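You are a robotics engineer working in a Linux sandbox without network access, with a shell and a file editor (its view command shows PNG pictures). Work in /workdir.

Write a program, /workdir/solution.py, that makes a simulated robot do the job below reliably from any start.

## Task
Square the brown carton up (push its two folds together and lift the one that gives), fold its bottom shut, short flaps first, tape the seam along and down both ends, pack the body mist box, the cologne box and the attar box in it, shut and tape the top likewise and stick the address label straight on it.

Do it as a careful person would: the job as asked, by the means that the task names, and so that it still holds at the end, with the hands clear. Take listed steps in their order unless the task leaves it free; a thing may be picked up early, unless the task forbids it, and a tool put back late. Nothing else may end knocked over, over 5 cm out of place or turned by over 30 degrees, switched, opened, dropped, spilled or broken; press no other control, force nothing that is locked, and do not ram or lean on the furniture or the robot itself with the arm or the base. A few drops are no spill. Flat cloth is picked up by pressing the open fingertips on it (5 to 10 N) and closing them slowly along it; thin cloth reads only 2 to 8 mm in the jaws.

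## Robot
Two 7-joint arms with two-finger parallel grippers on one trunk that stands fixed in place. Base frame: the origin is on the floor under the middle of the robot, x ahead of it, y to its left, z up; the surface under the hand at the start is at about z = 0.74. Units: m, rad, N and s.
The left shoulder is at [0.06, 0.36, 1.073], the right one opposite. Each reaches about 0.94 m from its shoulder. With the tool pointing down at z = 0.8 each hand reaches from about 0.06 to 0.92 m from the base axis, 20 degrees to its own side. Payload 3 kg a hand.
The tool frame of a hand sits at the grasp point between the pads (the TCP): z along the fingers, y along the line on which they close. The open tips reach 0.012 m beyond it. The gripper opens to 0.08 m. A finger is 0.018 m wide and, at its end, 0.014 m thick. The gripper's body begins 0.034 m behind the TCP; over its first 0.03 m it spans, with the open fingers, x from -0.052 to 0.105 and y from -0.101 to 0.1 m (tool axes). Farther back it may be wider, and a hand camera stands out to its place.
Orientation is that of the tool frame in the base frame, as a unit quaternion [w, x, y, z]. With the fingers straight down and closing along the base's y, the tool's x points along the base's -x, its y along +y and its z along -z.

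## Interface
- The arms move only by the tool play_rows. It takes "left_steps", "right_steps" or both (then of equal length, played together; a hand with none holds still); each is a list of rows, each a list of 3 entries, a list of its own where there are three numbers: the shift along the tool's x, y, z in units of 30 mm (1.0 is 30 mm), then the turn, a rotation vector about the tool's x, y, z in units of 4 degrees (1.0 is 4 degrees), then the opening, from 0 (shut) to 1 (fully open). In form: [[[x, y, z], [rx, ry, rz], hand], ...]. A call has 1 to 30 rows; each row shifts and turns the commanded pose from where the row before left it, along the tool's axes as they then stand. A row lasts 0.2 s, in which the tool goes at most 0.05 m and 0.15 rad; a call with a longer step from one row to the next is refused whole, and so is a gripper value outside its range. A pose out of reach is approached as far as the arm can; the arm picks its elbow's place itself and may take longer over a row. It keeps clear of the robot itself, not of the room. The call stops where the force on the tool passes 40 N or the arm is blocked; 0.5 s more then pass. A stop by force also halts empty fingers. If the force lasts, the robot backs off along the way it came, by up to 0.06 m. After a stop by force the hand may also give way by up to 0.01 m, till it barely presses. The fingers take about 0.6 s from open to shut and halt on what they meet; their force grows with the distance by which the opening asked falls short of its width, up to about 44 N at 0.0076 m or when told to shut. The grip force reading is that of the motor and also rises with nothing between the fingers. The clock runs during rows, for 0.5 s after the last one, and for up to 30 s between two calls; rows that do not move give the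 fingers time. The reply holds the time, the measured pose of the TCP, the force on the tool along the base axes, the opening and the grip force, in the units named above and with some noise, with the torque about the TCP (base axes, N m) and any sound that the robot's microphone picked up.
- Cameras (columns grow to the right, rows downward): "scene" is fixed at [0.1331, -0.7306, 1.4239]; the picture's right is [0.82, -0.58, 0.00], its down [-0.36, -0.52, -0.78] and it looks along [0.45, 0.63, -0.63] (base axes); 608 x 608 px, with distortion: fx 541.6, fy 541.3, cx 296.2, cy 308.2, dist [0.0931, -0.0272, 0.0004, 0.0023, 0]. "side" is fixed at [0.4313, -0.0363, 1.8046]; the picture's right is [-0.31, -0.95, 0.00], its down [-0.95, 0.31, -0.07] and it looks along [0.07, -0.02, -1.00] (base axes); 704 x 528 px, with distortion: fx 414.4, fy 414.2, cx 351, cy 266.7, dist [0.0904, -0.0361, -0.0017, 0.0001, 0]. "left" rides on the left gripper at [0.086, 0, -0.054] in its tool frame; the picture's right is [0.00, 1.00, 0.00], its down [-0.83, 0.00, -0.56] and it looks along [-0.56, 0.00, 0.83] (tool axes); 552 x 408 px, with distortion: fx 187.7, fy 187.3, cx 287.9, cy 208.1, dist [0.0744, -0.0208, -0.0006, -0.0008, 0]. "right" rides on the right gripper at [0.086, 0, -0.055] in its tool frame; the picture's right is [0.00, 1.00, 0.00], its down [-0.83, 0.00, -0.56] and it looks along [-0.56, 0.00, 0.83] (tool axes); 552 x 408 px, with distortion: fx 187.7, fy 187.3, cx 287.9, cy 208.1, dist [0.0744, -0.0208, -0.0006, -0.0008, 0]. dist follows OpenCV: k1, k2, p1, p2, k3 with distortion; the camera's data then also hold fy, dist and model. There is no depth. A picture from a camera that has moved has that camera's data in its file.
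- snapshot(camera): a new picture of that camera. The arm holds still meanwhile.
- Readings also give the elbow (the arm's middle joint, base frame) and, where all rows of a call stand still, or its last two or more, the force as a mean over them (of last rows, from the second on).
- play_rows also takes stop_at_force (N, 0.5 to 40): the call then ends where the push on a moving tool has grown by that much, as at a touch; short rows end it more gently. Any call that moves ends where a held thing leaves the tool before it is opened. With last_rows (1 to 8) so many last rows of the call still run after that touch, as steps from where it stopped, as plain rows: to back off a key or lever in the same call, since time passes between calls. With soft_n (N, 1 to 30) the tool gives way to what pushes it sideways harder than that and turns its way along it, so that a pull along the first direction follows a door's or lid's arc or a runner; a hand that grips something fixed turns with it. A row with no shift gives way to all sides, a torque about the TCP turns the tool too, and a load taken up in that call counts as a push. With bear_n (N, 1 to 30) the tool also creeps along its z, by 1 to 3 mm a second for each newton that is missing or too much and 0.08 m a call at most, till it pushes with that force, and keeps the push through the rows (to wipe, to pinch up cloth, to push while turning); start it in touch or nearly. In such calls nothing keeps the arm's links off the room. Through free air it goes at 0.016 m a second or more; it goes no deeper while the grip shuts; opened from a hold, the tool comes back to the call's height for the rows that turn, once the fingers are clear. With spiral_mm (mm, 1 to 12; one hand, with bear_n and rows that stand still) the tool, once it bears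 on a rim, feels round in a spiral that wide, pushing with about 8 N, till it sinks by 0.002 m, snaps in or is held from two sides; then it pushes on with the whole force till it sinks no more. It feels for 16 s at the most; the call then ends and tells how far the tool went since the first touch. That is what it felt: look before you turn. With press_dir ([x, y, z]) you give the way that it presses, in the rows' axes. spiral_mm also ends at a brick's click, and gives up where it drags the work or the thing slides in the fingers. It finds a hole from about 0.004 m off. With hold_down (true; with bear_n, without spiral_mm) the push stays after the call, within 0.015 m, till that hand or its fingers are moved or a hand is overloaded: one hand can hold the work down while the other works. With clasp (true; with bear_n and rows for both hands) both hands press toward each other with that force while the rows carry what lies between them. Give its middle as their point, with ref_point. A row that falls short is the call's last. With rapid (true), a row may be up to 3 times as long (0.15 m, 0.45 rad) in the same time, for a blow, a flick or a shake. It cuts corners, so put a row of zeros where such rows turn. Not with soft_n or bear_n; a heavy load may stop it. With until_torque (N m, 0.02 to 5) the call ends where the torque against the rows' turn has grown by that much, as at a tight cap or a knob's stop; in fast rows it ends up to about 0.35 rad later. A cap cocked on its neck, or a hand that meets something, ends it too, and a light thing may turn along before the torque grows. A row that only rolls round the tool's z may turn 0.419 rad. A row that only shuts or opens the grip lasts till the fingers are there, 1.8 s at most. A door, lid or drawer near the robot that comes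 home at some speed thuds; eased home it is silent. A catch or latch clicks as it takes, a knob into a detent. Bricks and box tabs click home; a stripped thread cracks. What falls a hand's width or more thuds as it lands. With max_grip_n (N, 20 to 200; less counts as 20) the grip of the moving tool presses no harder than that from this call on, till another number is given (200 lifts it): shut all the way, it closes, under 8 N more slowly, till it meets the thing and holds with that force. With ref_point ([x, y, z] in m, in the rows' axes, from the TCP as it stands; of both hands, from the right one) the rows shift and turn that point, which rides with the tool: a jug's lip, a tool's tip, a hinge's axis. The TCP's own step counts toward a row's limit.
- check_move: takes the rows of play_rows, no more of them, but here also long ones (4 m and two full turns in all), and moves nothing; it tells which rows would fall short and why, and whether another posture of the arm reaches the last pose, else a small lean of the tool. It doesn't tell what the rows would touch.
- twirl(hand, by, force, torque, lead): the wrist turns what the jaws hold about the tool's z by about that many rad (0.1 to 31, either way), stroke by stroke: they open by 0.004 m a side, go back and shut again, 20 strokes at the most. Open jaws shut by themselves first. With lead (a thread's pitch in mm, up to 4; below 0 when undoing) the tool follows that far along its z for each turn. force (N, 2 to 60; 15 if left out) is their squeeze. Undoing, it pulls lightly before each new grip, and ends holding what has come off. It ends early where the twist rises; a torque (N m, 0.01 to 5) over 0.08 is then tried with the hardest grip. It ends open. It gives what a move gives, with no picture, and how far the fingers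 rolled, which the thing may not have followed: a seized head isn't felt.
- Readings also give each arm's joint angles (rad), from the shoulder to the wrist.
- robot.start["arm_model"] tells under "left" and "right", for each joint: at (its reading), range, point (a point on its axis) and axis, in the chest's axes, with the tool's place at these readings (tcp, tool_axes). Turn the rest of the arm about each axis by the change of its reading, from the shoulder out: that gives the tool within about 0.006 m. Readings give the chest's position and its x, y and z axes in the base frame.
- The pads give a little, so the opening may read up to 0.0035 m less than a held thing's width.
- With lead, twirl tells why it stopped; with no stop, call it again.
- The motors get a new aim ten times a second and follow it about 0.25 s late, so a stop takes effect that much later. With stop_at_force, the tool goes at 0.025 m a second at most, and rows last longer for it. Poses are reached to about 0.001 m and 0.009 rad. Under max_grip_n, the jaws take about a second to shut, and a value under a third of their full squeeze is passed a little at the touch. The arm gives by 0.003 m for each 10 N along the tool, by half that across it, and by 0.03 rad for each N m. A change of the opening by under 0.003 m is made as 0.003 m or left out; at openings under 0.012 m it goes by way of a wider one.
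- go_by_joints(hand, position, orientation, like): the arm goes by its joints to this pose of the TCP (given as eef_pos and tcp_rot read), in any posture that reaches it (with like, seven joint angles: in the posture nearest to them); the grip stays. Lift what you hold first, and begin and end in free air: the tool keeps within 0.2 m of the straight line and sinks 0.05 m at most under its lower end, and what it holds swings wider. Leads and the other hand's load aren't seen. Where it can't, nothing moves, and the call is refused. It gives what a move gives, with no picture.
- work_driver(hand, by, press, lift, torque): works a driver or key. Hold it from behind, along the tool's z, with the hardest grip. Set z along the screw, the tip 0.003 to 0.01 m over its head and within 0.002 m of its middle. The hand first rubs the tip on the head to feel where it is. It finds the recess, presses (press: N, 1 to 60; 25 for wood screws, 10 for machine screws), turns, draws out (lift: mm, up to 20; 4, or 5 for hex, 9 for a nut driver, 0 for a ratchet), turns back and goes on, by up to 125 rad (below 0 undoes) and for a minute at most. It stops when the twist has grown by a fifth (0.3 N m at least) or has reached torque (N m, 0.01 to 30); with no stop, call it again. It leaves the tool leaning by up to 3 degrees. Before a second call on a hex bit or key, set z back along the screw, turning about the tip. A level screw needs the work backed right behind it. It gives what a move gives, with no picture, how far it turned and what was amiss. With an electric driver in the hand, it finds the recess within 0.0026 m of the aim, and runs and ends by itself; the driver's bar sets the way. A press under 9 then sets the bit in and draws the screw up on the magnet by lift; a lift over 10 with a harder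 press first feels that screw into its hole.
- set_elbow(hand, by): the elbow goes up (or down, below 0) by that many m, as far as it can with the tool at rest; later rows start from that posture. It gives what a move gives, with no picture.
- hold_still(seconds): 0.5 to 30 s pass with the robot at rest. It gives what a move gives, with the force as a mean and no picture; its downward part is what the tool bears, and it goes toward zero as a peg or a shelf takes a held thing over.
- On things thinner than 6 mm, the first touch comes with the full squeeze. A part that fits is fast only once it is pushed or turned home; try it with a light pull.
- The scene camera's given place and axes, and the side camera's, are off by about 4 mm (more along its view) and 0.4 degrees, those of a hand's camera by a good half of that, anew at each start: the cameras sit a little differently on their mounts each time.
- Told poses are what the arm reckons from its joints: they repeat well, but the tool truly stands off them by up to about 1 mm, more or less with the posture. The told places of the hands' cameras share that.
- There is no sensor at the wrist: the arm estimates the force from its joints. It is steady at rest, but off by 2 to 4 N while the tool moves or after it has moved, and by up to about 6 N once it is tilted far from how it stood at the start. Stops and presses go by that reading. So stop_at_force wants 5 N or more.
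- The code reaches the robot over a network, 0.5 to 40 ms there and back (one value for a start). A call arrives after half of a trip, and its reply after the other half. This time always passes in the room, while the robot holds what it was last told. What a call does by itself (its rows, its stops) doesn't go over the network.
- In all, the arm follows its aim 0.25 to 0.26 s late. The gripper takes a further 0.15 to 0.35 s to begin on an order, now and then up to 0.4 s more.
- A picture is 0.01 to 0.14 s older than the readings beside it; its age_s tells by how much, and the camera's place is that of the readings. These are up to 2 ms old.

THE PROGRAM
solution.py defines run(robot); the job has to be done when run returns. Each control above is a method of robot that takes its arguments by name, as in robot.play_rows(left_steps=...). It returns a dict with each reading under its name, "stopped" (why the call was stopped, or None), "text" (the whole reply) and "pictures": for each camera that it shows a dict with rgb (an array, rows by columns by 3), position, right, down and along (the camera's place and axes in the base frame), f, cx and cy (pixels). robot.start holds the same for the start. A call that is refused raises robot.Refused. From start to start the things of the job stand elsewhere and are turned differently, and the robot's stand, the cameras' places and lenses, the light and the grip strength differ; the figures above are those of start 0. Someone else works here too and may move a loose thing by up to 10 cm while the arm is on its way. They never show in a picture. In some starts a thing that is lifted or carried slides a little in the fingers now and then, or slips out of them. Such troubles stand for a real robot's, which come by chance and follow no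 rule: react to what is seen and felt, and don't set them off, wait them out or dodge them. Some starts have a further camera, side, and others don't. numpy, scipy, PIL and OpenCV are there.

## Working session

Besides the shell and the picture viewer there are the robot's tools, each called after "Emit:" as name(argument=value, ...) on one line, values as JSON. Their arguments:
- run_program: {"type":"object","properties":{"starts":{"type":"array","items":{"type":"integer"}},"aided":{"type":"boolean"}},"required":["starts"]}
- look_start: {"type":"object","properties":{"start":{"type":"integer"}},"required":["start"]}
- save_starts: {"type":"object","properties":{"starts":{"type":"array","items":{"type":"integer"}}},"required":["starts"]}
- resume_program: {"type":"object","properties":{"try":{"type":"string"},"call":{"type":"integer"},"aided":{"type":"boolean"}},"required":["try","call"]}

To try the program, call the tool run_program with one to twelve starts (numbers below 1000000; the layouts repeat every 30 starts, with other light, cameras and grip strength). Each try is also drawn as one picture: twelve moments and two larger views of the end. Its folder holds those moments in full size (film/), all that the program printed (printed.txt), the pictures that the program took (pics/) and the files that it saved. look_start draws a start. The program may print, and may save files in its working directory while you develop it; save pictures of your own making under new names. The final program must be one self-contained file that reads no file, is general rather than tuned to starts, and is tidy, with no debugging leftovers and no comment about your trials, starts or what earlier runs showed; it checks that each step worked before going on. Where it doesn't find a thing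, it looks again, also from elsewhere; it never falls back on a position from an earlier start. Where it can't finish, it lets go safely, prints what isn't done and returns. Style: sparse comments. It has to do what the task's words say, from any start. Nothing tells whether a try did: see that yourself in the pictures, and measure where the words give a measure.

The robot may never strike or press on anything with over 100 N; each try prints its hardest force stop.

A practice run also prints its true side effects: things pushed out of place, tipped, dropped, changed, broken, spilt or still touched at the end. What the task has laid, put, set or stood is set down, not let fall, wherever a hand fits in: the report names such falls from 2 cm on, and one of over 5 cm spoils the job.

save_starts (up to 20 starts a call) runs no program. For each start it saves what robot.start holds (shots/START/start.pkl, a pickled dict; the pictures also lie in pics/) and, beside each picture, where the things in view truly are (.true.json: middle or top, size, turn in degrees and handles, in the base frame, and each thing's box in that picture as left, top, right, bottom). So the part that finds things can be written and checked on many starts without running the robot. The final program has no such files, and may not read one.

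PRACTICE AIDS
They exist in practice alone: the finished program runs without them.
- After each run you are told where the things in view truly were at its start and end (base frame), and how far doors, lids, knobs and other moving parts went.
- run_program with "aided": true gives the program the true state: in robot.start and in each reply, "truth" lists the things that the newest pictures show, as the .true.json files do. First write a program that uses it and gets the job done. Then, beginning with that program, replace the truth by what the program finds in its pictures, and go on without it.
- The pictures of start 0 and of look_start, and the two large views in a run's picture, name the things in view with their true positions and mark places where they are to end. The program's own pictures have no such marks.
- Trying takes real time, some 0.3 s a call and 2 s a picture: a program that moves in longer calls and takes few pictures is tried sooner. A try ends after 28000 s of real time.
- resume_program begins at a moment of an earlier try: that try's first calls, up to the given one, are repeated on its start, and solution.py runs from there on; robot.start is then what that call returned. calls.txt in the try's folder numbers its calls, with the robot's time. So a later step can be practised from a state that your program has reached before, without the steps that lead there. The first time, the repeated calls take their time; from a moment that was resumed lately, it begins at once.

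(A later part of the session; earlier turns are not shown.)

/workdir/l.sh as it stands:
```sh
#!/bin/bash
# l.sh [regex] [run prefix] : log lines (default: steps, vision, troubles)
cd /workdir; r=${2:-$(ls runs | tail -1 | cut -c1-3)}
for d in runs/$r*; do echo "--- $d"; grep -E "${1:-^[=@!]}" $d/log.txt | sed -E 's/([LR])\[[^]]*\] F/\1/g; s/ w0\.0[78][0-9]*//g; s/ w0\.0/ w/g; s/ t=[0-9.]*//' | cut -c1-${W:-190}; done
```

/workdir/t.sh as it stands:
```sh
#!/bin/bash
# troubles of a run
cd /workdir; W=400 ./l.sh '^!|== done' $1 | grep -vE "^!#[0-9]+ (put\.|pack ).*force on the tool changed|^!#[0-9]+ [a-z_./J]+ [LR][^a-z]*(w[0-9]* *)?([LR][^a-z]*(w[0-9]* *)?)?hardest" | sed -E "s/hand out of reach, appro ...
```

```bash
cd /workdir && W=150 ./t.sh 090 | head; OMP_NUM_THREADS=1 timeout 500 python3 tools/dry.py 0 26 | cut -c1-170 | head -20; rm -rf bak/src_091; cp -r src bak/src_091; cat src/[a-w]_*.py > solution.py; python3 -m py_compile solution.py; python3 -m pyflakes solution.py 2>/dev/null | head; awk 'length>120' solution.py | wc -l; wc solution.py
```

```text
--- runs/090_start157
== done real 760
== 0 near 0.27 t=877 calls=438 pics=65 jumps=27 cpu=27 b(0.46,-0.02,-149)0.9 e(0.46,-0.02,-144)1.0 p(0.52,0.07,-149)1.0 t(0.50,0.10,-176)1.0 t(0.48,0.07,-84)1.0
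== 26 near 0.53 t=881 calls=438 pics=67 jumps=25 cpu=24 b(0.65,0.04,-200)0.7 e(0.65,-0.08,-128)1.0 p(0.60,0.14,-139)1.0 t(0.60,-0.08,-200)0.6 t(0.60,-0.08,-84)1.0
0
  2074  12454 104540 solution.py
```

Emit:
run_program(starts=[160,161,162,163,164,165,166,167,168,169])

```text
start 160: the program ran to its end; ended at 974 s after 545 calls; force stops 0; side effects: body mist box was let fall 2 cm into its place; cologne box was let fall 2 cm into its place; picture: runs/091_start160/film.png
truly, at the start (base frame, m): brown carton middle [0.408, -0.158, 0.742], turned -75.0 degrees; body mist box middle [0.408, -0.001, 0.758], turned -91.0 degrees; brown carton inside top [0.365, -0.169, 0.813], turned -75.0 degrees; cologne box middle [0.586, 0.099, 0.758], turned 40.0 degrees; attar box middle [0.429, 0.108, 0.758], turned -41.0 degrees; address label middle [0.638, -0.061, 0.815], turned -102.0 degrees; brown carton back wall middle [0.445, -0.293, 0.751], turned to 178.0 degrees (shut 90.0, open 0.0); brown carton back top flap middle [0.528, -0.27, 0.751], turned to 0.0 degrees (shut 90.0, open 0.0); brown carton right wall middle [0.453, -0.322, 0.744], turned to 2.0 degrees (shut 90.0, open 0.0); brown carton back bottom flap middle [0.362, -0.315, 0.751], turned to 0.0 degrees (shut 90.0, open 0.0); brown carton front top flap middle [0.492, -0.135, 0.742], turned to 0.0 degrees (shut 90.0, open 0.0); brown carton left wall middle [0.4, -0.129, 0.748], turned to 2.0 degrees (shut 90.0, open 0.0); brown carton right bottom flap middle [0.373, -0.343, 0.744], turned to -0.0 degrees (shut 90.0, open 0.0); brown carton left top flap middle [0.48, -0.107, 0.748], turned to 0.0 degrees (shut 90.0, open 0.0); brown carton front bottom flap middle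 [0.325, -0.18, 0.742], turned to 0.0 degrees (shut 90.0, open 0.0); brown carton left bottom flap middle [0.321, -0.15, 0.748], turned to 0.0 degrees (shut 90.0, open 0.0)
truly, at the end (base frame, m): brown carton middle [0.471, 0.07, 0.792], turned -173.0 degrees; body mist box middle [0.408, 0.142, 0.765], turned -175.0 degrees; brown carton inside top [0.462, 0.142, 0.748], turned -173.0 degrees; cologne box middle [0.518, 0.149, 0.765], turned 13.0 degrees; attar box middle [0.461, 0.153, 0.761], turned -173.0 degrees; address label middle [0.468, 0.108, 0.845], turned -85.0 degrees; brown carton back top flap middle [0.458, 0.178, 0.843], turned to 90.3 degrees (shut 90.0, open 0.0); brown carton left top flap middle [0.528, 0.15, 0.839], turned to 90.0 degrees (shut 90.0, open 0.0); brown carton back wall middle [0.454, 0.213, 0.792], turned to 90.0 degrees (shut 90.0, open 0.0); brown carton right top flap middle [0.397, 0.134, 0.839], turned to 90.0 degrees (shut 90.0, open 0.0); brown carton front top flap middle [0.467, 0.106, 0.843], turned to 90.3 degrees (shut 90.0, open 0.0); brown carton left wall middle [0.563, 0.154, 0.792], turned to 90.0 degrees (shut 90.0, open 0.0); brown carton right wall middle [0.361, 0.13, 0.792], turned to 90.0 degrees (shut 90.0, open 0.0); brown carton back bottom flap middle [0.458, 0.178, 0.742], turned to 90.0 degrees (shut 90.0, open 0.0); brown carton left bottom flap middle [0.528, 0.15, 0.745], turned to 89.7 degrees (shut 90.0, open 0.0); red tape gun middle [0.541, -0.573, 0.769], turned -10.0 degrees
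truly, parts that move: brown carton back wall turns from 90 (shut) to 0 (open) degrees: 178 at the start, 45 to 178 on the way, 90 at the end; brown carton back top flap turns from 90 (shut) to 0 (open) degrees: 0 at the start, -79.9 to 90.3 on the way, 90.3 at the end; brown carton right wall turns from 90 (shut) to 0 (open) degrees: 2 at the start, 2 to 135 on the way, 90 at the end; brown carton back bottom flap turns from 90 (shut) to 0 (open) degrees: 0 at the start, -1.3 to 90.4 on the way, 90 at the end; brown carton front top flap turns from 90 (shut) to 0 (open) degrees: 0 at the start, -78.2 to 90.4 on the way, 90.3 at the end; brown carton left wall turns from 90 (shut) to 0 (open) degrees: 2 at the start, 2 to 135 on the way, 90 at the end; brown carton right bottom flap turns from 90 (shut) to 0 (open) degrees: -0 at the start, -0 to 156.3 on the way, 89.7 at the end; brown carton left top flap turns from 90 (shut) to 0 (open) degrees: 0 at the start, -96.7 to 140.7 on the way, 90 at the end

start 161: the program ran to its end; ended at 943 s after 530 calls; force stops 0; side effects: attar box was let fall 2 cm into its place; picture: runs/091_start161/film.png
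truly, at the start (base frame, m): brown carton middle [0.421, -0.121, 0.742], turned -95.0 degrees; body mist box middle [0.349, 0.096, 0.758], turned 69.0 degrees; brown carton inside top [0.377, -0.117, 0.813], turned -95.0 degrees; cologne box middle [0.524, 0.059, 0.758], turned 87.0 degrees; attar box middle [0.379, 0.224, 0.758], turned 108.0 degrees; address label middle [0.638, 0.04, 0.815], turned -90.0 degrees; brown carton back top flap middle [0.494, -0.268, 0.751], turned to 0.0 degrees (shut 90.0, open 0.0); brown carton right top flap middle [0.487, -0.298, 0.744], turned to -0.0 degrees (shut 90.0, open 0.0); label feeder middle [0.681, 0.04, 0.777], turned -90.0 degrees; brown carton back wall middle [0.408, -0.26, 0.751], turned to 178.0 degrees (shut 90.0, open 0.0); brown carton front top flap middle [0.507, -0.129, 0.742], turned to 0.0 degrees (shut 90.0, open 0.0); brown carton left top flap middle [0.506, -0.099, 0.748], turned to 0.0 degrees (shut 90.0, open 0.0); brown carton right wall middle [0.405, -0.29, 0.744], turned to 2.0 degrees (shut 90.0, open 0.0); brown carton left wall middle [0.424, -0.091, 0.748], turned to 2.0 degrees (shut 90.0, open 0.0); brown carton back bottom flap middle [0.322, -0.252, 0.751], turned to 0.0 degrees (shut 90.0, open 0.0); red tape gun middle [0.504, -0.506, 0.769], turned 10.0 degrees
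truly, at the end (base frame, m): brown carton middle [0.478, 0.06, 0.792], turned -171.0 degrees; body mist box middle [0.409, 0.129, 0.765], turned -172.0 degrees; brown carton inside top [0.466, 0.131, 0.748], turned -171.0 degrees; cologne box middle [0.519, 0.141, 0.765], turned -165.0 degrees; attar box middle [0.46, 0.141, 0.761], turned -171.0 degrees; address label middle [0.47, 0.096, 0.845], turned -81.0 degrees; brown carton back top flap middle [0.461, 0.166, 0.843], turned to 90.3 degrees (shut 90.0, open 0.0); brown carton left top flap middle [0.532, 0.141, 0.839], turned to 90.0 degrees (shut 90.0, open 0.0); brown carton back wall middle [0.455, 0.202, 0.792], turned to 90.0 degrees (shut 90.0, open 0.0); brown carton right top flap middle [0.401, 0.12, 0.839], turned to 90.0 degrees (shut 90.0, open 0.0); brown carton front top flap middle [0.472, 0.095, 0.843], turned to 90.3 degrees (shut 90.0, open 0.0); brown carton left wall middle [0.567, 0.147, 0.792], turned to 90.0 degrees (shut 90.0, open 0.0); red tape gun middle [0.507, -0.505, 0.769], turned 11.0 degrees; brown carton right wall middle [0.366, 0.115, 0.792], turned to 90.0 degrees (shut 90.0, open 0.0); brown carton back bottom flap middle [0.461, 0.166, 0.742], turned to 90.0 degrees (shut 90.0, open 0.0); brown carton left bottom flap middle [0.532, 0.141, 0.745], turned to 89.7 degrees (shut 90.0, open 0.0)
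truly, parts that move: brown carton back top flap turns from 90 (shut) to 0 (open) degrees: 0 at the start, -79.2 to 90.3 on the way, 90.3 at the end; brown carton right top flap turns from 90 (shut) to 0 (open) degrees: -0 at the start, -98.2 to 140.6 on the way, 90 at the end; brown carton back wall turns from 90 (shut) to 0 (open) degrees: 178 at the start, 45 to 178 on the way, 90 at the end; brown carton front top flap turns from 90 (shut) to 0 (open) degrees: 0 at the start, -79.7 to 90.3 on the way, 90.3 at the end; brown carton left top flap turns from 90 (shut) to 0 (open) degrees: 0 at the start, -98.3 to 140.8 on the way, 90 at the end; brown carton right wall turns from 90 (shut) to 0 (open) degrees: 2 at the start, 2 to 135 on the way, 90 at the end; brown carton left wall turns from 90 (shut) to 0 (open) degrees: 2 at the start, 2 to 135 on the way, 90 at the end; brown carton back bottom flap turns from 90 (shut) to 0 (open) degrees: 0 at the start, -1.4 to 90.3 on the way, 90 at the end

start 162: the program ran to its end; ended at 1069 s after 600 calls; force stops 0; side effects: body mist box was let fall 2 cm into its place; cologne box was let fall 2 cm into its place; picture: runs/091_start162/film.png
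truly, at the start (base frame, m): brown carton middle [0.358, -0.123, 0.742], turned -92.0 degrees; body mist box middle [0.31, 0.092, 0.758], turned -124.0 degrees; brown carton inside top [0.313, -0.121, 0.813], turned -92.0 degrees; cologne box middle [0.472, 0.124, 0.758], turned -6.0 degrees; attar box middle [0.6, 0.212, 0.758], turned 97.0 degrees; address label middle [0.556, -0.081, 0.815], turned -84.0 degrees; carton leaflet middle [0.803, -0.256, 0.873], turned -89.0 degrees; label feeder middle [0.599, -0.077, 0.777], turned -84.0 degrees; brown carton back top flap middle [0.438, -0.266, 0.751], turned to 0.0 degrees (shut 90.0, open 0.0); brown carton right top flap middle [0.433, -0.296, 0.744], turned to -0.0 degrees (shut 90.0, open 0.0); brown carton front top flap middle [0.444, -0.126, 0.742], turned to 0.0 degrees (shut 90.0, open 0.0); red tape gun middle [0.492, -0.5, 0.769], turned -6.0 degrees; brown carton left top flap middle [0.441, -0.096, 0.748], turned to 0.0 degrees (shut 90.0, open 0.0); brown carton back wall middle [0.352, -0.262, 0.751], turned to 178.0 degrees (shut 90.0, open 0.0); brown carton right wall middle [0.351, -0.293, 0.744], turned to 2.0 degrees (shut 90.0, open 0.0); brown carton left wall middle [0.359, -0.093, 0.748], turned to 2.0 degrees (shut 90.0, open 0.0)
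truly, at the end (base frame, m): brown carton middle [0.457, 0.081, 0.792], turned -168.0 degrees; body mist box middle [0.388, 0.144, 0.765], turned -169.0 degrees; brown carton inside top [0.442, 0.151, 0.748], turned -168.0 degrees; cologne box middle [0.495, 0.163, 0.765], turned -163.0 degrees; attar box middle [0.439, 0.157, 0.761], turned -169.0 degrees; address label middle [0.451, 0.118, 0.845], turned -79.0 degrees; brown carton back top flap middle [0.435, 0.186, 0.843], turned to 90.3 degrees (shut 90.0, open 0.0); brown carton left top flap middle [0.507, 0.165, 0.839], turned to 90.0 degrees (shut 90.0, open 0.0); brown carton back wall middle [0.427, 0.221, 0.792], turned to 90.0 degrees (shut 90.0, open 0.0); brown carton front top flap middle [0.45, 0.116, 0.843], turned to 90.3 degrees (shut 90.0, open 0.0); brown carton right top flap middle [0.378, 0.137, 0.839], turned to 90.0 degrees (shut 90.0, open 0.0); brown carton left wall middle [0.542, 0.173, 0.792], turned to 90.0 degrees (shut 90.0, open 0.0); red tape gun middle [0.494, -0.499, 0.769], turned -6.0 degrees; brown carton back bottom flap middle [0.435, 0.186, 0.742], turned to 90.0 degrees (shut 90.0, open 0.0); brown carton left bottom flap middle [0.507, 0.165, 0.745], turned to 89.7 degrees (shut 90.0, open 0.0); brown carton right wall middle [0.343, 0.13, 0.792], turned to 90.0 degrees (shut 90.0, open 0.0)
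truly, parts that move: brown carton back top flap turns from 90 (shut) to 0 (open) degrees: 0 at the start, -77.7 to 90.3 on the way, 90.3 at the end; brown carton right top flap turns from 90 (shut) to 0 (open) degrees: -0 at the start, -98 to 140.8 on the way, 90 at the end; brown carton front top flap turns from 90 (shut) to 0 (open) degrees: 0 at the start, -79.4 to 90.4 on the way, 90.3 at the end; brown carton left top flap turns from 90 (shut) to 0 (open) degrees: 0 at the start, -96 to 140.4 on the way, 90 at the end; brown carton back wall turns from 90 (shut) to 0 (open) degrees: 178 at the start, 45 to 178 on the way, 90 at the end; brown carton right wall turns from 90 (shut) to 0 (open) degrees: 2 at the start, 2 to 135 on the way, 90 at the end; brown carton left wall turns from 90 (shut) to 0 (open) degrees: 2 at the start, 2 to 135 on the way, 90 at the end; brown carton right bottom flap turns from 90 (shut) to 0 (open) degrees: -0 at the start, -0 to 151.9 on the way, 89.7 at the end

start 163: the program ran to its end; ended at 978 s after 536 calls; force stops 0; side effects: cologne box was let fall 2 cm into its place; picture: runs/091_start163/film.png
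truly, at the start (base frame, m): brown carton middle [0.447, -0.113, 0.742], turned -93.0 degrees; body mist box middle [0.374, 0.103, 0.758], turned 26.0 degrees; brown carton inside top [0.402, -0.111, 0.813], turned -93.0 degrees; cologne box middle [0.481, 0.102, 0.758], turned 171.0 degrees; attar box middle [0.411, 0.231, 0.758], turned 61.0 degrees; address label middle [0.619, -0.048, 0.815], turned -107.0 degrees; brown carton left top flap middle [0.531, -0.087, 0.748], turned to 0.0 degrees (shut 90.0, open 0.0); brown carton front top flap middle [0.533, -0.118, 0.742], turned to 0.0 degrees (shut 90.0, open 0.0); brown carton left wall middle [0.448, -0.083, 0.748], turned to 2.0 degrees (shut 90.0, open 0.0); brown carton back top flap middle [0.525, -0.257, 0.751], turned to 0.0 degrees (shut 90.0, open 0.0); brown carton back wall middle [0.439, -0.253, 0.751], turned to 178.0 degrees (shut 90.0, open 0.0); label feeder middle [0.66, -0.06, 0.777], turned -107.0 degrees; brown carton right top flap middle [0.52, -0.287, 0.744], turned to -0.0 degrees (shut 90.0, open 0.0); brown carton right wall middle [0.437, -0.283, 0.744], turned to 2.0 degrees (shut 90.0, open 0.0); brown carton left bottom flap middle [0.366, -0.078, 0.748], turned to 0.0 degrees (shut 90.0, open 0.0); brown carton front bottom flap middle [0.36, -0.108, 0.742], turned to 0.0 degrees (shut 90.0, open 0.0)
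truly, at the end (base frame, m): brown carton middle [0.51, 0.029, 0.792], turned -176.0 degrees; body mist box middle [0.45, 0.102, 0.765], turned -178.0 degrees; brown carton inside top [0.505, 0.101, 0.748], turned -176.0 degrees; cologne box middle [0.559, 0.107, 0.765], turned 8.0 degrees; attar box middle [0.503, 0.111, 0.761], turned 3.0 degrees; address label middle [0.509, 0.068, 0.845], turned -87.0 degrees; brown carton back top flap middle [0.503, 0.137, 0.843], turned to 90.3 degrees (shut 90.0, open 0.0); brown carton back wall middle [0.501, 0.172, 0.792], turned to 90.0 degrees (shut 90.0, open 0.0); brown carton right top flap middle [0.439, 0.096, 0.839], turned to 90.0 degrees (shut 90.0, open 0.0); brown carton left top flap middle [0.571, 0.105, 0.839], turned to 90.0 degrees (shut 90.0, open 0.0); brown carton front top flap middle [0.508, 0.065, 0.843], turned to 90.3 degrees (shut 90.0, open 0.0); brown carton right wall middle [0.404, 0.094, 0.792], turned to 90.0 degrees (shut 90.0, open 0.0); brown carton left wall middle [0.607, 0.108, 0.792], turned to 90.0 degrees (shut 90.0, open 0.0); brown carton back bottom flap middle [0.503, 0.137, 0.742], turned to 90.0 degrees (shut 90.0, open 0.0); red tape gun middle [0.606, -0.521, 0.769], turned -2.0 degrees; brown carton left bottom flap middle [0.571, 0.105, 0.745], turned to 89.7 degrees (shut 90.0, open 0.0)
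truly, parts that move: brown carton left top flap turns from 90 (shut) to 0 (open) degrees: 0 at the start, -96.5 to 139.6 on the way, 90 at the end; brown carton front top flap turns from 90 (shut) to 0 (open) degrees: 0 at the start, -78.3 to 90.3 on the way, 90.3 at the end; brown carton left wall turns from 90 (shut) to 0 (open) degrees: 2 at the start, 2 to 135 on the way, 90 at the end; brown carton back top flap turns from 90 (shut) to 0 (open) degrees: 0 at the start, -78.9 to 90.3 on the way, 90.3 at the end; brown carton back wall turns from 90 (shut) to 0 (open) degrees: 178 at the start, 45 to 178 on the way, 90 at the end; brown carton right top flap turns from 90 (shut) to 0 (open) degrees: -0 at the start, -99.2 to 140.7 on the way, 90 at the end; brown carton right wall turns from 90 (shut) to 0 (open) degrees: 2 at the start, 2 to 135 on the way, 90 at the end; brown carton left bottom flap turns from 90 (shut) to 0 (open) degrees: 0 at the start, 0 to 152.2 on the way, 89.7 at the end

start 164: the program ran to its end; ended at 980 s after 552 calls; force stops 0; side effects: cologne box was let fall 2 cm into its place; picture: runs/091_start164/film.png
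truly, at the start (base frame, m): brown carton middle [0.479, -0.077, 0.742], turned -96.0 degrees; body mist box middle [0.333, 0.146, 0.758], turned 177.0 degrees; brown carton inside top [0.434, -0.072, 0.813], turned -96.0 degrees; cologne box middle [0.485, 0.117, 0.758], turned -125.0 degrees; attar box middle [0.475, 0.289, 0.758], turned 69.0 degrees; address label middle [0.616, 0.124, 0.815], turned -64.0 degrees; carton leaflet middle [0.809, -0.249, 0.873], turned -79.0 degrees; brown carton back top flap middle [0.549, -0.225, 0.751], turned to 0.0 degrees (shut 90.0, open 0.0); brown carton front top flap middle [0.564, -0.086, 0.742], turned to 0.0 degrees (shut 90.0, open 0.0); brown carton right top flap middle [0.542, -0.255, 0.744], turned to -0.0 degrees (shut 90.0, open 0.0); brown carton left top flap middle [0.564, -0.056, 0.748], turned to 0.0 degrees (shut 90.0, open 0.0); label feeder middle [0.654, 0.143, 0.777], turned -64.0 degrees; brown carton back wall middle [0.463, -0.216, 0.751], turned to 178.0 degrees (shut 90.0, open 0.0); brown carton right wall middle [0.46, -0.246, 0.744], turned to 2.0 degrees (shut 90.0, open 0.0); brown carton left wall middle [0.482, -0.047, 0.748], turned to 2.0 degrees (shut 90.0, open 0.0); brown carton back bottom flap middle [0.377, -0.206, 0.751], turned to 0.0 degrees (shut 90.0, open 0.0)
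truly, at the end (base frame, m): brown carton middle [0.438, 0.122, 0.792], turned -165.0 degrees; body mist box middle [0.364, 0.188, 0.765], turned -167.0 degrees; brown carton inside top [0.42, 0.192, 0.748], turned -165.0 degrees; cologne box middle [0.472, 0.212, 0.765], turned -159.0 degrees; attar box middle [0.414, 0.2, 0.761], turned 13.0 degrees; address label middle [0.429, 0.161, 0.845], turned -76.0 degrees; brown carton back top flap middle [0.411, 0.227, 0.843], turned to 90.3 degrees (shut 90.0, open 0.0); brown carton left top flap middle [0.484, 0.209, 0.839], turned to 89.9 degrees (shut 90.0, open 0.0); brown carton front top flap middle [0.429, 0.157, 0.843], turned to 90.3 degrees (shut 90.0, open 0.0); brown carton back wall middle [0.402, 0.261, 0.792], turned to 89.8 degrees (shut 90.0, open 0.0); brown carton right top flap middle [0.356, 0.175, 0.839], turned to 89.9 degrees (shut 90.0, open 0.0); brown carton left wall middle [0.519, 0.217, 0.792], turned to 90.2 degrees (shut 90.0, open 0.0); red tape gun middle [0.463, -0.482, 0.769], turned 13.0 degrees; brown carton left bottom flap middle [0.484, 0.209, 0.745], turned to 89.7 degrees (shut 90.0, open 0.0); brown carton back bottom flap middle [0.411, 0.227, 0.742], turned to 90.0 degrees (shut 90.0, open 0.0); brown carton right wall middle [0.321, 0.166, 0.792], turned to 90.2 degrees (shut 90.0, open 0.0)
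truly, parts that move: brown carton back top flap turns from 90 (shut) to 0 (open) degrees: 0 at the start, -77.8 to 90.3 on the way, 90.3 at the end; brown carton front top flap turns from 90 (shut) to 0 (open) degrees: 0 at the start, -80.1 to 90.3 on the way, 90.3 at the end; brown carton right top flap turns from 90 (shut) to 0 (open) degrees: -0 at the start, -98.2 to 136.8 on the way, 89.9 at the end; brown carton left top flap turns from 90 (shut) to 0 (open) degrees: 0 at the start, -97.9 to 140.7 on the way, 89.9 at the end; brown carton back wall turns from 90 (shut) to 0 (open) degrees: 178 at the start, 45 to 178 on the way, 89.8 at the end; brown carton right wall turns from 90 (shut) to 0 (open) degrees: 2 at the start, 2 to 135 on the way, 90.2 at the end; brown carton left wall turns from 90 (shut) to 0 (open) degrees: 2 at the start, 2 to 135 on the way, 90.2 at the end; brown carton back bottom flap turns from 90 (shut) to 0 (open) degrees: 0 at the start, -1.4 to 90.3 on the way, 90 at the end

start 165: the program ran to its end; ended at 974 s after 535 calls; force stops 0; side effects: body mist box was let fall 2 cm into its place; cologne box was let fall 2 cm into its place; picture: runs/091_start165/film.png
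truly, at the start (base frame, m): brown carton middle [0.408, -0.138, 0.742], turned -108.0 degrees; body mist box middle [0.32, 0.148, 0.758], turned -119.0 degrees; brown carton inside top [0.365, -0.124, 0.813], turned -108.0 degrees; cologne box middle [0.439, 0.115, 0.758], turned 179.0 degrees; attar box middle [0.406, 0.275, 0.758], turned 40.0 degrees; address label middle [0.605, -0.003, 0.815], turned -88.0 degrees; brown carton left top flap middle [0.495, -0.134, 0.748], turned to 0.0 degrees (shut 90.0, open 0.0); brown carton front top flap middle [0.49, -0.164, 0.742], turned to 0.0 degrees (shut 90.0, open 0.0); brown carton back top flap middle [0.448, -0.297, 0.751], turned to 0.0 degrees (shut 90.0, open 0.0); label feeder middle [0.648, -0.001, 0.777], turned -88.0 degrees; brown carton left wall middle [0.417, -0.109, 0.748], turned to 2.0 degrees (shut 90.0, open 0.0); brown carton right top flap middle [0.435, -0.325, 0.744], turned to -0.0 degrees (shut 90.0, open 0.0); brown carton back wall middle [0.365, -0.271, 0.751], turned to 178.0 degrees (shut 90.0, open 0.0); red tape gun middle [0.488, -0.456, 0.769], turned 19.0 degrees; brown carton right wall middle [0.356, -0.3, 0.744], turned to 2.0 degrees (shut 90.0, open 0.0); carton leaflet middle [0.879, -0.303, 0.873], turned -93.0 degrees
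truly, at the end (base frame, m): brown carton middle [0.471, 0.07, 0.792], turned -173.0 degrees; body mist box middle [0.408, 0.143, 0.765], turned 5.0 degrees; brown carton inside top [0.462, 0.141, 0.748], turned -173.0 degrees; cologne box middle [0.518, 0.154, 0.765], turned -168.0 degrees; attar box middle [0.462, 0.151, 0.761], turned 8.0 degrees; address label middle [0.468, 0.108, 0.845], turned -83.0 degrees; brown carton back top flap middle [0.458, 0.177, 0.843], turned to 90.3 degrees (shut 90.0, open 0.0); brown carton left top flap middle [0.528, 0.149, 0.839], turned to 90.0 degrees (shut 90.0, open 0.0); brown carton back wall middle [0.454, 0.213, 0.792], turned to 89.9 degrees (shut 90.0, open 0.0); brown carton right top flap middle [0.397, 0.133, 0.839], turned to 90.0 degrees (shut 90.0, open 0.0); brown carton front top flap middle [0.467, 0.105, 0.843], turned to 90.3 degrees (shut 90.0, open 0.0); red tape gun middle [0.488, -0.455, 0.769], turned 19.0 degrees; brown carton left wall middle [0.563, 0.154, 0.792], turned to 90.1 degrees (shut 90.0, open 0.0); brown carton right wall middle [0.361, 0.129, 0.792], turned to 90.1 degrees (shut 90.0, open 0.0); brown carton back bottom flap middle [0.458, 0.177, 0.742], turned to 90.0 degrees (shut 90.0, open 0.0); brown carton left bottom flap middle [0.528, 0.149, 0.745], turned to 89.7 degrees (shut 90.0, open 0.0)
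truly, parts that move: brown carton left top flap turns from 90 (shut) to 0 (open) degrees: 0 at the start, -96.2 to 140.7 on the way, 90 at the end; brown carton front top flap turns from 90 (shut) to 0 (open) degrees: 0 at the start, -78.2 to 90.4 on the way, 90.3 at the end; brown carton back top flap turns from 90 (shut) to 0 (open) degrees: 0 at the start, -80 to 90.3 on the way, 90.3 at the end; brown carton left wall turns from 90 (shut) to 0 (open) degrees: 2 at the start, 2 to 135 on the way, 90.1 at the end; brown carton right top flap turns from 90 (shut) to 0 (open) degrees: -0 at the start, -97.4 to 139.3 on the way, 90 at the end; brown carton back wall turns from 90 (shut) to 0 (open) degrees: 178 at the start, 45 to 178 on the way, 89.9 at the end; brown carton right wall turns from 90 (shut) to 0 (open) degrees: 2 at the start, 2 to 135 on the way, 90.1 at the end; brown carton back bottom flap turns from 90 (shut) to 0 (open) degrees: 0 at the start, -0.1 to 90.4 on the way, 90 at the end

start 166: the program ran to its end; ended at 1121 s after 630 calls; force stops 0; side effects: none; picture: runs/091_start166/film.png
truly, at the start (base frame, m): brown carton middle [0.434, -0.141, 0.742], turned -70.0 degrees; body mist box middle [0.413, 0.188, 0.758], turned 35.0 degrees; brown carton inside top [0.392, -0.156, 0.813], turned -70.0 degrees; cologne box middle [0.567, 0.047, 0.758], turned 125.0 degrees; attar box middle [0.617, 0.181, 0.758], turned 25.0 degrees; address label middle [0.648, -0.127, 0.815], turned -113.0 degrees; brown carton back wall middle [0.482, -0.273, 0.751], turned to 178.0 degrees (shut 90.0, open 0.0); brown carton right wall middle [0.493, -0.301, 0.744], turned to 2.0 degrees (shut 90.0, open 0.0); brown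 carton back top flap middle [0.563, -0.243, 0.751], turned to 0.0 degrees (shut 90.0, open 0.0); brown carton right top flap middle [0.57, -0.273, 0.744], turned to -0.0 degrees (shut 90.0, open 0.0); brown carton back bottom flap middle [0.401, -0.302, 0.751], turned to 0.0 degrees (shut 90.0, open 0.0); brown carton right bottom flap middle [0.415, -0.329, 0.744], turned to -0.0 degrees (shut 90.0, open 0.0); label feeder middle [0.688, -0.143, 0.777], turned -113.0 degrees; brown carton front top flap middle [0.515, -0.112, 0.742], turned to 0.0 degrees (shut 90.0, open 0.0); brown carton left wall middle [0.424, -0.113, 0.748], turned to 2.0 degrees (shut 90.0, open 0.0); brown carton left top flap middle [0.501, -0.085, 0.748], turned to 0.0 degrees (shut 90.0, open 0.0)
truly, at the end (base frame, m): brown carton middle [0.555, -0.021, 0.792], turned 175.0 degrees; body mist box middle [0.507, 0.066, 0.765], turned 173.0 degrees; brown carton inside top [0.561, 0.051, 0.748], turned 175.0 degrees; cologne box middle [0.616, 0.046, 0.765], turned 0.0 degrees; attar box middle [0.56, 0.063, 0.761], turned -6.0 degrees; address label middle [0.556, 0.015, 0.845], turned -97.0 degrees; brown carton back top flap middle [0.564, 0.087, 0.843], turned to 90.3 degrees (shut 90.0, open 0.0); brown carton right top flap middle [0.495, 0.057, 0.839], turned to 89.9 degrees (shut 90.0, open 0.0); brown carton back wall middle [0.568, 0.123, 0.792], turned to 90.1 degrees (shut 90.0, open 0.0); brown carton right wall middle [0.46, 0.061, 0.792], turned to 89.9 degrees (shut 90.0, open 0.0); brown carton left top flap middle [0.627, 0.045, 0.839], turned to 89.9 degrees (shut 90.0, open 0.0); brown carton front top flap middle [0.558, 0.015, 0.843], turned to 90.3 degrees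 (shut 90.0, open 0.0); label feeder middle [0.688, -0.143, 0.777], turned -113.0 degrees; brown carton back bottom flap middle [0.564, 0.087, 0.742], turned to 90.0 degrees (shut 90.0, open 0.0)
truly, parts that move: brown carton back wall turns from 90 (shut) to 0 (open) degrees: 178 at the start, 45 to 178 on the way, 90.1 at the end; brown carton right wall turns from 90 (shut) to 0 (open) degrees: 2 at the start, 2 to 135 on the way, 89.9 at the end; brown carton back top flap turns from 90 (shut) to 0 (open) degrees: 0 at the start, -79.3 to 90.3 on the way, 90.3 at the end; brown carton right top flap turns from 90 (shut) to 0 (open) degrees: -0 at the start, -98.6 to 140.7 on the way, 89.9 at the end; brown carton back bottom flap turns from 90 (shut) to 0 (open) degrees: 0 at the start, -1.4 to 90.3 on the way, 90 at the end; brown carton right bottom flap turns from 90 (shut) to 0 (open) degrees: -0 at the start, -0 to 158.6 on the way, 89.7 at the end; brown carton front top flap turns from 90 (shut) to 0 (open) degrees: 0 at the start, -78.1 to 90.3 on the way, 90.3 at the end; brown carton left wall turns from 90 (shut) to 0 (open) degrees: 2 at the start, 2 to 135 on the way, 89.9 at the end

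start 167: the program ran to its end; ended at 1167 s after 647 calls; force stops 0; side effects: none; picture: runs/091_start167/film.png
truly, at the start (base frame, m): brown carton middle [0.435, -0.234, 0.742], turned -77.0 degrees; body mist box middle [0.503, 0.029, 0.758], turned 53.0 degrees; brown carton inside top [0.391, -0.244, 0.813], turned -77.0 degrees; cologne box middle [0.395, 0.034, 0.758], turned -13.0 degrees; attar box middle [0.433, 0.236, 0.758], turned 57.0 degrees; address label middle [0.575, -0.129, 0.815], turned -72.0 degrees; brown carton back top flap middle [0.551, -0.35, 0.751], turned to 0.0 degrees (shut 90.0, open 0.0); brown carton back wall middle [0.467, -0.37, 0.751], turned to 178.0 degrees (shut 90.0, open 0.0); red tape gun middle [0.435, -0.552, 0.769], turned 22.0 degrees; brown carton back bottom flap middle [0.383, -0.39, 0.751], turned to 0.0 degrees (shut 90.0, open 0.0); brown carton front top flap middle [0.519, -0.214, 0.742], turned to 0.0 degrees (shut 90.0, open 0.0); label feeder middle [0.616, -0.116, 0.777], turned -72.0 degrees; brown carton left top flap middle [0.508, -0.185, 0.748], turned to 0.0 degrees (shut 90.0, open 0.0); brown carton left wall middle [0.428, -0.205, 0.748], turned to 2.0 degrees (shut 90.0, open 0.0); brown carton front bottom flap middle [0.351, -0.254, 0.742], turned to 0.0 degrees (shut 90.0, open 0.0); brown carton left bottom flap middle [0.348, -0.224, 0.748], turned to 0.0 degrees (shut 90.0, open 0.0)
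truly, at the end (base frame, m): brown carton middle [0.456, 0.078, 0.792], turned -169.0 degrees; body mist box middle [0.387, 0.145, 0.765], turned 9.0 degrees; brown carton inside top [0.442, 0.149, 0.748], turned -169.0 degrees; cologne box middle [0.498, 0.163, 0.765], turned 16.0 degrees; attar box middle [0.44, 0.156, 0.761], turned -169.0 degrees; address label middle [0.451, 0.116, 0.845], turned -82.0 degrees; brown carton back top flap middle [0.435, 0.184, 0.843], turned to 90.3 degrees (shut 90.0, open 0.0); brown carton left top flap middle [0.507, 0.162, 0.839], turned to 90.0 degrees (shut 90.0, open 0.0); brown carton back wall middle [0.429, 0.22, 0.792], turned to 90.1 degrees (shut 90.0, open 0.0); brown carton front top flap middle [0.449, 0.113, 0.843], turned to 90.3 degrees (shut 90.0, open 0.0); brown carton right top flap middle [0.377, 0.136, 0.839], turned to 90.0 degrees (shut 90.0, open 0.0); brown carton left wall middle [0.542, 0.168, 0.792], turned to 89.9 degrees (shut 90.0, open 0.0); brown carton back bottom flap middle [0.435, 0.184, 0.742], turned to 90.0 degrees (shut 90.0, open 0.0); brown carton right wall middle [0.342, 0.13, 0.792], turned to 89.9 degrees (shut 90.0, open 0.0); red tape gun middle [0.436, -0.552, 0.769], turned 22.0 degrees; brown carton left bottom flap middle [0.507, 0.162, 0.745], turned to 89.7 degrees (shut 90.0, open 0.0)
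truly, parts that move: brown carton back top flap turns from 90 (shut) to 0 (open) degrees: 0 at the start, -79 to 90.3 on the way, 90.3 at the end; brown carton back wall turns from 90 (shut) to 0 (open) degrees: 178 at the start, 45 to 178 on the way, 90.1 at the end; brown carton back bottom flap turns from 90 (shut) to 0 (open) degrees: 0 at the start, 0 to 90.4 on the way, 90 at the end; brown carton front top flap turns from 90 (shut) to 0 (open) degrees: 0 at the start, -78.9 to 90.3 on the way, 90.3 at the end; brown carton left top flap turns from 90 (shut) to 0 (open) degrees: 0 at the start, -96.7 to 140.7 on the way, 90 at the end; brown carton left wall turns from 90 (shut) to 0 (open) degrees: 2 at the start, 2 to 135 on the way, 89.9 at the end; brown carton front bottom flap turns from 90 (shut) to 0 (open) degrees: 0 at the start, 0 to 90.4 on the way, 90 at the end; brown carton left bottom flap turns from 90 (shut) to 0 (open) degrees: 0 at the start, 0 to 153.8 on the way, 89.7 at the end

start 168: the program ran to its end; ended at 992 s after 559 calls; force stops 0; side effects: body mist box was let fall 2 cm into its place; cologne box was let fall 2 cm into its place; picture: runs/091_start168/film.png
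truly, at the start (base frame, m): brown carton middle [0.464, -0.149, 0.742], turned -85.0 degrees; body mist box middle [0.37, 0.132, 0.758], turned -145.0 degrees; brown carton inside top [0.42, -0.153, 0.813], turned -85.0 degrees; cologne box middle [0.508, 0.098, 0.758], turned 21.0 degrees; attar box middle [0.316, 0.287, 0.758], turned -84.0 degrees; address label middle [0.595, 0.002, 0.815], turned -86.0 degrees; brown carton back wall middle [0.477, -0.289, 0.751], turned to 178.0 degrees (shut 90.0, open 0.0); brown carton back top flap middle [0.563, -0.281, 0.751], turned to 0.0 degrees (shut 90.0, open 0.0); brown carton right top flap middle [0.562, -0.311, 0.744], turned to -0.0 degrees (shut 90.0, open 0.0); brown carton right wall middle [0.48, -0.319, 0.744], turned to 2.0 degrees (shut 90.0, open 0.0); brown carton front top flap middle [0.55, -0.141, 0.742], turned to 0.0 degrees (shut 90.0, open 0.0); brown carton back bottom flap middle [0.391, -0.296, 0.751], turned to 0.0 degrees (shut 90.0, open 0.0); brown carton left top flap middle [0.543, -0.112, 0.748], turned to 0.0 degrees (shut 90.0, open 0.0); brown carton left wall middle [0.461, -0.119, 0.748], turned to 2.0 degrees (shut 90.0, open 0.0); brown carton right bottom flap middle [0.397, -0.326, 0.744], turned to -0.0 degrees (shut 90.0, open 0.0); carton leaflet middle [0.753, -0.317, 0.873], turned -83.0 degrees
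truly, at the end (base frame, m): brown carton middle [0.463, 0.071, 0.792], turned -168.0 degrees; body mist box middle [0.395, 0.136, 0.765], turned -170.0 degrees; brown carton inside top [0.448, 0.141, 0.748], turned -168.0 degrees; cologne box middle [0.503, 0.156, 0.765], turned 16.0 degrees; attar box middle [0.447, 0.151, 0.761], turned 12.0 degrees; address label middle [0.456, 0.11, 0.845], turned -78.0 degrees; brown carton back top flap middle [0.44, 0.176, 0.843], turned to 90.3 degrees (shut 90.0, open 0.0); brown carton left top flap middle [0.512, 0.155, 0.839], turned to 90.0 degrees (shut 90.0, open 0.0); brown carton back wall middle [0.433, 0.211, 0.792], turned to 90.0 degrees (shut 90.0, open 0.0); brown carton front top flap middle [0.455, 0.106, 0.843], turned to 90.3 degrees (shut 90.0, open 0.0); brown carton right top flap middle [0.383, 0.127, 0.839], turned to 90.0 degrees (shut 90.0, open 0.0); brown carton left wall middle [0.547, 0.163, 0.792], turned to 90.0 degrees (shut 90.0, open 0.0); red tape gun middle [0.484, -0.492, 0.769], turned -3.0 degrees; carton leaflet middle [0.753, -0.317, 0.873], turned -83.0 degrees; brown carton back bottom flap middle [0.44, 0.176, 0.742], turned to 90.0 degrees (shut 90.0, open 0.0); brown carton right wall middle [0.348, 0.12, 0.792], turned to 90.0 degrees (shut 90.0, open 0.0)
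truly, parts that move: brown carton back wall turns from 90 (shut) to 0 (open) degrees: 178 at the start, 45 to 178 on the way, 90 at the end; brown carton back top flap turns from 90 (shut) to 0 (open) degrees: 0 at the start, -78.6 to 90.3 on the way, 90.3 at the end; brown carton right top flap turns from 90 (shut) to 0 (open) degrees: -0 at the start, -97.2 to 140.3 on the way, 90 at the end; brown carton right wall turns from 90 (shut) to 0 (open) degrees: 2 at the start, 2 to 135 on the way, 90 at the end; brown carton front top flap turns from 90 (shut) to 0 (open) degrees: 0 at the start, -78.5 to 90.3 on the way, 90.3 at the end; brown carton back bottom flap turns from 90 (shut) to 0 (open) degrees: 0 at the start, -1.5 to 90.3 on the way, 90 at the end; brown carton left top flap turns from 90 (shut) to 0 (open) degrees: 0 at the start, -97.4 to 140.8 on the way, 90 at the end; brown carton left wall turns from 90 (shut) to 0 (open) degrees: 2 at the start, 2 to 135 on the way, 90 at the end

start 169: the program ran to its end; ended at 1002 s after 559 calls; force stops 0; side effects: body mist box was let fall 2 cm into its place; cologne box was let fall 2 cm into its place; picture: runs/091_start169/film.png
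truly, at the start (base frame, m): brown carton middle [0.421, -0.164, 0.742], turned -92.0 degrees; body mist box middle [0.382, 0.171, 0.758], turned -93.0 degrees; brown carton inside top [0.376, -0.163, 0.813], turned -92.0 degrees; cologne box middle [0.423, 0.055, 0.758], turned 131.0 degrees; attar box middle [0.602, 0.166, 0.758], turned -103.0 degrees; address label middle [0.549, 0.026, 0.815], turned -105.0 degrees; brown carton back top flap middle [0.503, -0.306, 0.751], turned to 0.0 degrees (shut 90.0, open 0.0); brown carton back wall middle [0.417, -0.304, 0.751], turned to 178.0 degrees (shut 90.0, open 0.0); red tape gun middle [0.493, -0.521, 0.769], turned 23.0 degrees; brown carton front top flap middle [0.507, -0.166, 0.742], turned to 0.0 degrees (shut 90.0, open 0.0); brown carton left top flap middle [0.504, -0.136, 0.748], turned to 0.0 degrees (shut 90.0, open 0.0); carton leaflet middle [0.854, -0.343, 0.873], turned -102.0 degrees; brown carton back bottom flap middle [0.331, -0.302, 0.751], turned to 0.0 degrees (shut 90.0, open 0.0); brown carton left wall middle [0.422, -0.134, 0.748], turned to 2.0 degrees (shut 90.0, open 0.0); brown carton front bottom flap middle [0.334, -0.162, 0.742], turned to 0.0 degrees (shut 90.0, open 0.0); brown carton left bottom flap middle [0.339, -0.132, 0.748], turned to 0.0 degrees (shut 90.0, open 0.0)
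truly, at the end (base frame, m): brown carton middle [0.456, 0.089, 0.792], turned -171.0 degrees; body mist box middle [0.39, 0.158, 0.765], turned -172.0 degrees; brown carton inside top [0.445, 0.16, 0.748], turned -171.0 degrees; cologne box middle [0.499, 0.171, 0.765], turned 14.0 degrees; attar box middle [0.442, 0.168, 0.761], turned -171.0 degrees; address label middle [0.452, 0.128, 0.845], turned -82.0 degrees; brown carton back top flap middle [0.44, 0.196, 0.843], turned to 90.3 degrees (shut 90.0, open 0.0); brown carton left top flap middle [0.51, 0.171, 0.839], turned to 90.0 degrees (shut 90.0, open 0.0); brown carton back wall middle [0.434, 0.231, 0.792], turned to 89.9 degrees (shut 90.0, open 0.0); brown carton front top flap middle [0.45, 0.124, 0.843], turned to 90.2 degrees (shut 90.0, open 0.0); brown carton right top flap middle [0.38, 0.15, 0.839], turned to 90.0 degrees (shut 90.0, open 0.0); brown carton left wall middle [0.546, 0.176, 0.792], turned to 90.1 degrees (shut 90.0, open 0.0); red tape gun middle [0.501, -0.519, 0.769], turned 24.0 degrees; brown carton right wall middle [0.344, 0.144, 0.792], turned to 90.1 degrees (shut 90.0, open 0.0); brown carton back bottom flap middle [0.44, 0.196, 0.742], turned to 90.0 degrees (shut 90.0, open 0.0); brown carton left bottom flap middle [0.51, 0.171, 0.745], turned to 89.7 degrees (shut 90.0, open 0.0)
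truly, parts that move: brown carton back top flap turns from 90 (shut) to 0 (open) degrees: 0 at the start, -79.8 to 90.4 on the way, 90.3 at the end; brown carton back wall turns from 90 (shut) to 0 (open) degrees: 178 at the start, 45 to 178 on the way, 89.9 at the end; brown carton front top flap turns from 90 (shut) to 0 (open) degrees: 0 at the start, -77.3 to 90.3 on the way, 90.2 at the end; brown carton left top flap turns from 90 (shut) to 0 (open) degrees: 0 at the start, -97.3 to 140.8 on the way, 90 at the end; brown carton back bottom flap turns from 90 (shut) to 0 (open) degrees: 0 at the start, -0.2 to 90.3 on the way, 90 at the end; brown carton left wall turns from 90 (shut) to 0 (open) degrees: 2 at the start, 2 to 135 on the way, 90.1 at the end; brown carton front bottom flap turns from 90 (shut) to 0 (open) degrees: 0 at the start, -0.3 to 90.4 on the way, 90 at the end; brown carton left bottom flap turns from 90 (shut) to 0 (open) degrees: 0 at the start, 0 to 154.4 on the way, 89.7 at the end
```

```bash
cd /workdir && cat runs/091_*/printed.txt | head -50; python3 tools/ends.py tmp/a.png runs/091_start16[0-4]; python3 tools/ends.py tmp/b.png runs/091_start16[5-9]; cat src/[a-w]_*.py | diff - solution.py && echo same; cat tools/ends.py
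```

```text
runs/091_start160 2 [263, 268, 527, 534, 599]
runs/091_start161 2 [244, 250, 510, 517, 581]
runs/091_start162 3 [245, 252, 579, 585, 653]
runs/091_start163 2 [248, 253, 513, 520, 589]
runs/091_start164 2 [259, 265, 532, 538, 605]
runs/091_start165 2 [248, 254, 517, 523, 587]
runs/091_start166 2 [251, 257, 609, 615, 684]
runs/091_start167 2 [367, 372, 630, 636, 703]
runs/091_start168 2 [264, 270, 537, 543, 612]
runs/091_start169 2 [261, 267, 541, 546, 613]
same
# montage of tape checks (bottom L,R; top L,R) and last label look: ends.py out.png rundirs...
import json,glob,sys
from PIL import Image, ImageDraw
rows=[]
for r in sys.argv[2:]:
    P=[(f,json.load(open(f))) for f in sorted(glob.glob(r+'/pics/*.json'),key=lambda f:int(f.split('/')[-1].split('_')[0]))]
    P=[(f,d) for f,d in P if 'left' in f or 'right' in f]
    n=lambda f:int(f.split('/')[-1].split('_')[0])
    low=lambda d: 0.9<d['position'][2]<1.06 and abs(d['along'][2]+0.83)>0.06
    pairs=[(a[0],b[0]) for a,b in zip(P,P[1:]) if 'left' in a[0] and 'right' in b[0] and low(a[1]) and low(b[1]) and 3<n(b[0])-n(a[0])<16]
    z=lambda p:json.load(open(p[0]))['position'][2]
    mid=n(P[-1][0])*0.68
    bot=[p for p in pairs if n(p[0])<mid][-1:]; top=[p for p in pairs if n(p[0])>=mid][-1:]
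    fs=[f for p in bot+top for f in p]+[P[-1][0]]
    print(r,len(pairs),[n(f) for f in fs]); rows.append((r,fs))
W,H=260,190
im=Image.new('RGB',(W*5,H*len(rows)))
for j,(r,fs) in enumerate(rows):
    for i,f in enumerate(fs):
        p=Image.open(f[:-4]+'png'); w,h=p.size
        p=p.crop((w*.18,h*.12,w*.82,h*.76)) if i<4 else p.crop((w*.25,h*.25,w*.75,h*.75))
        im.paste(p.resize((W,H)),(i*W,j*H))
    ImageDraw.Draw(im).text((3,j*H+3),r[-3:],fill='yellow')
im.save(sys.argv[1])
```

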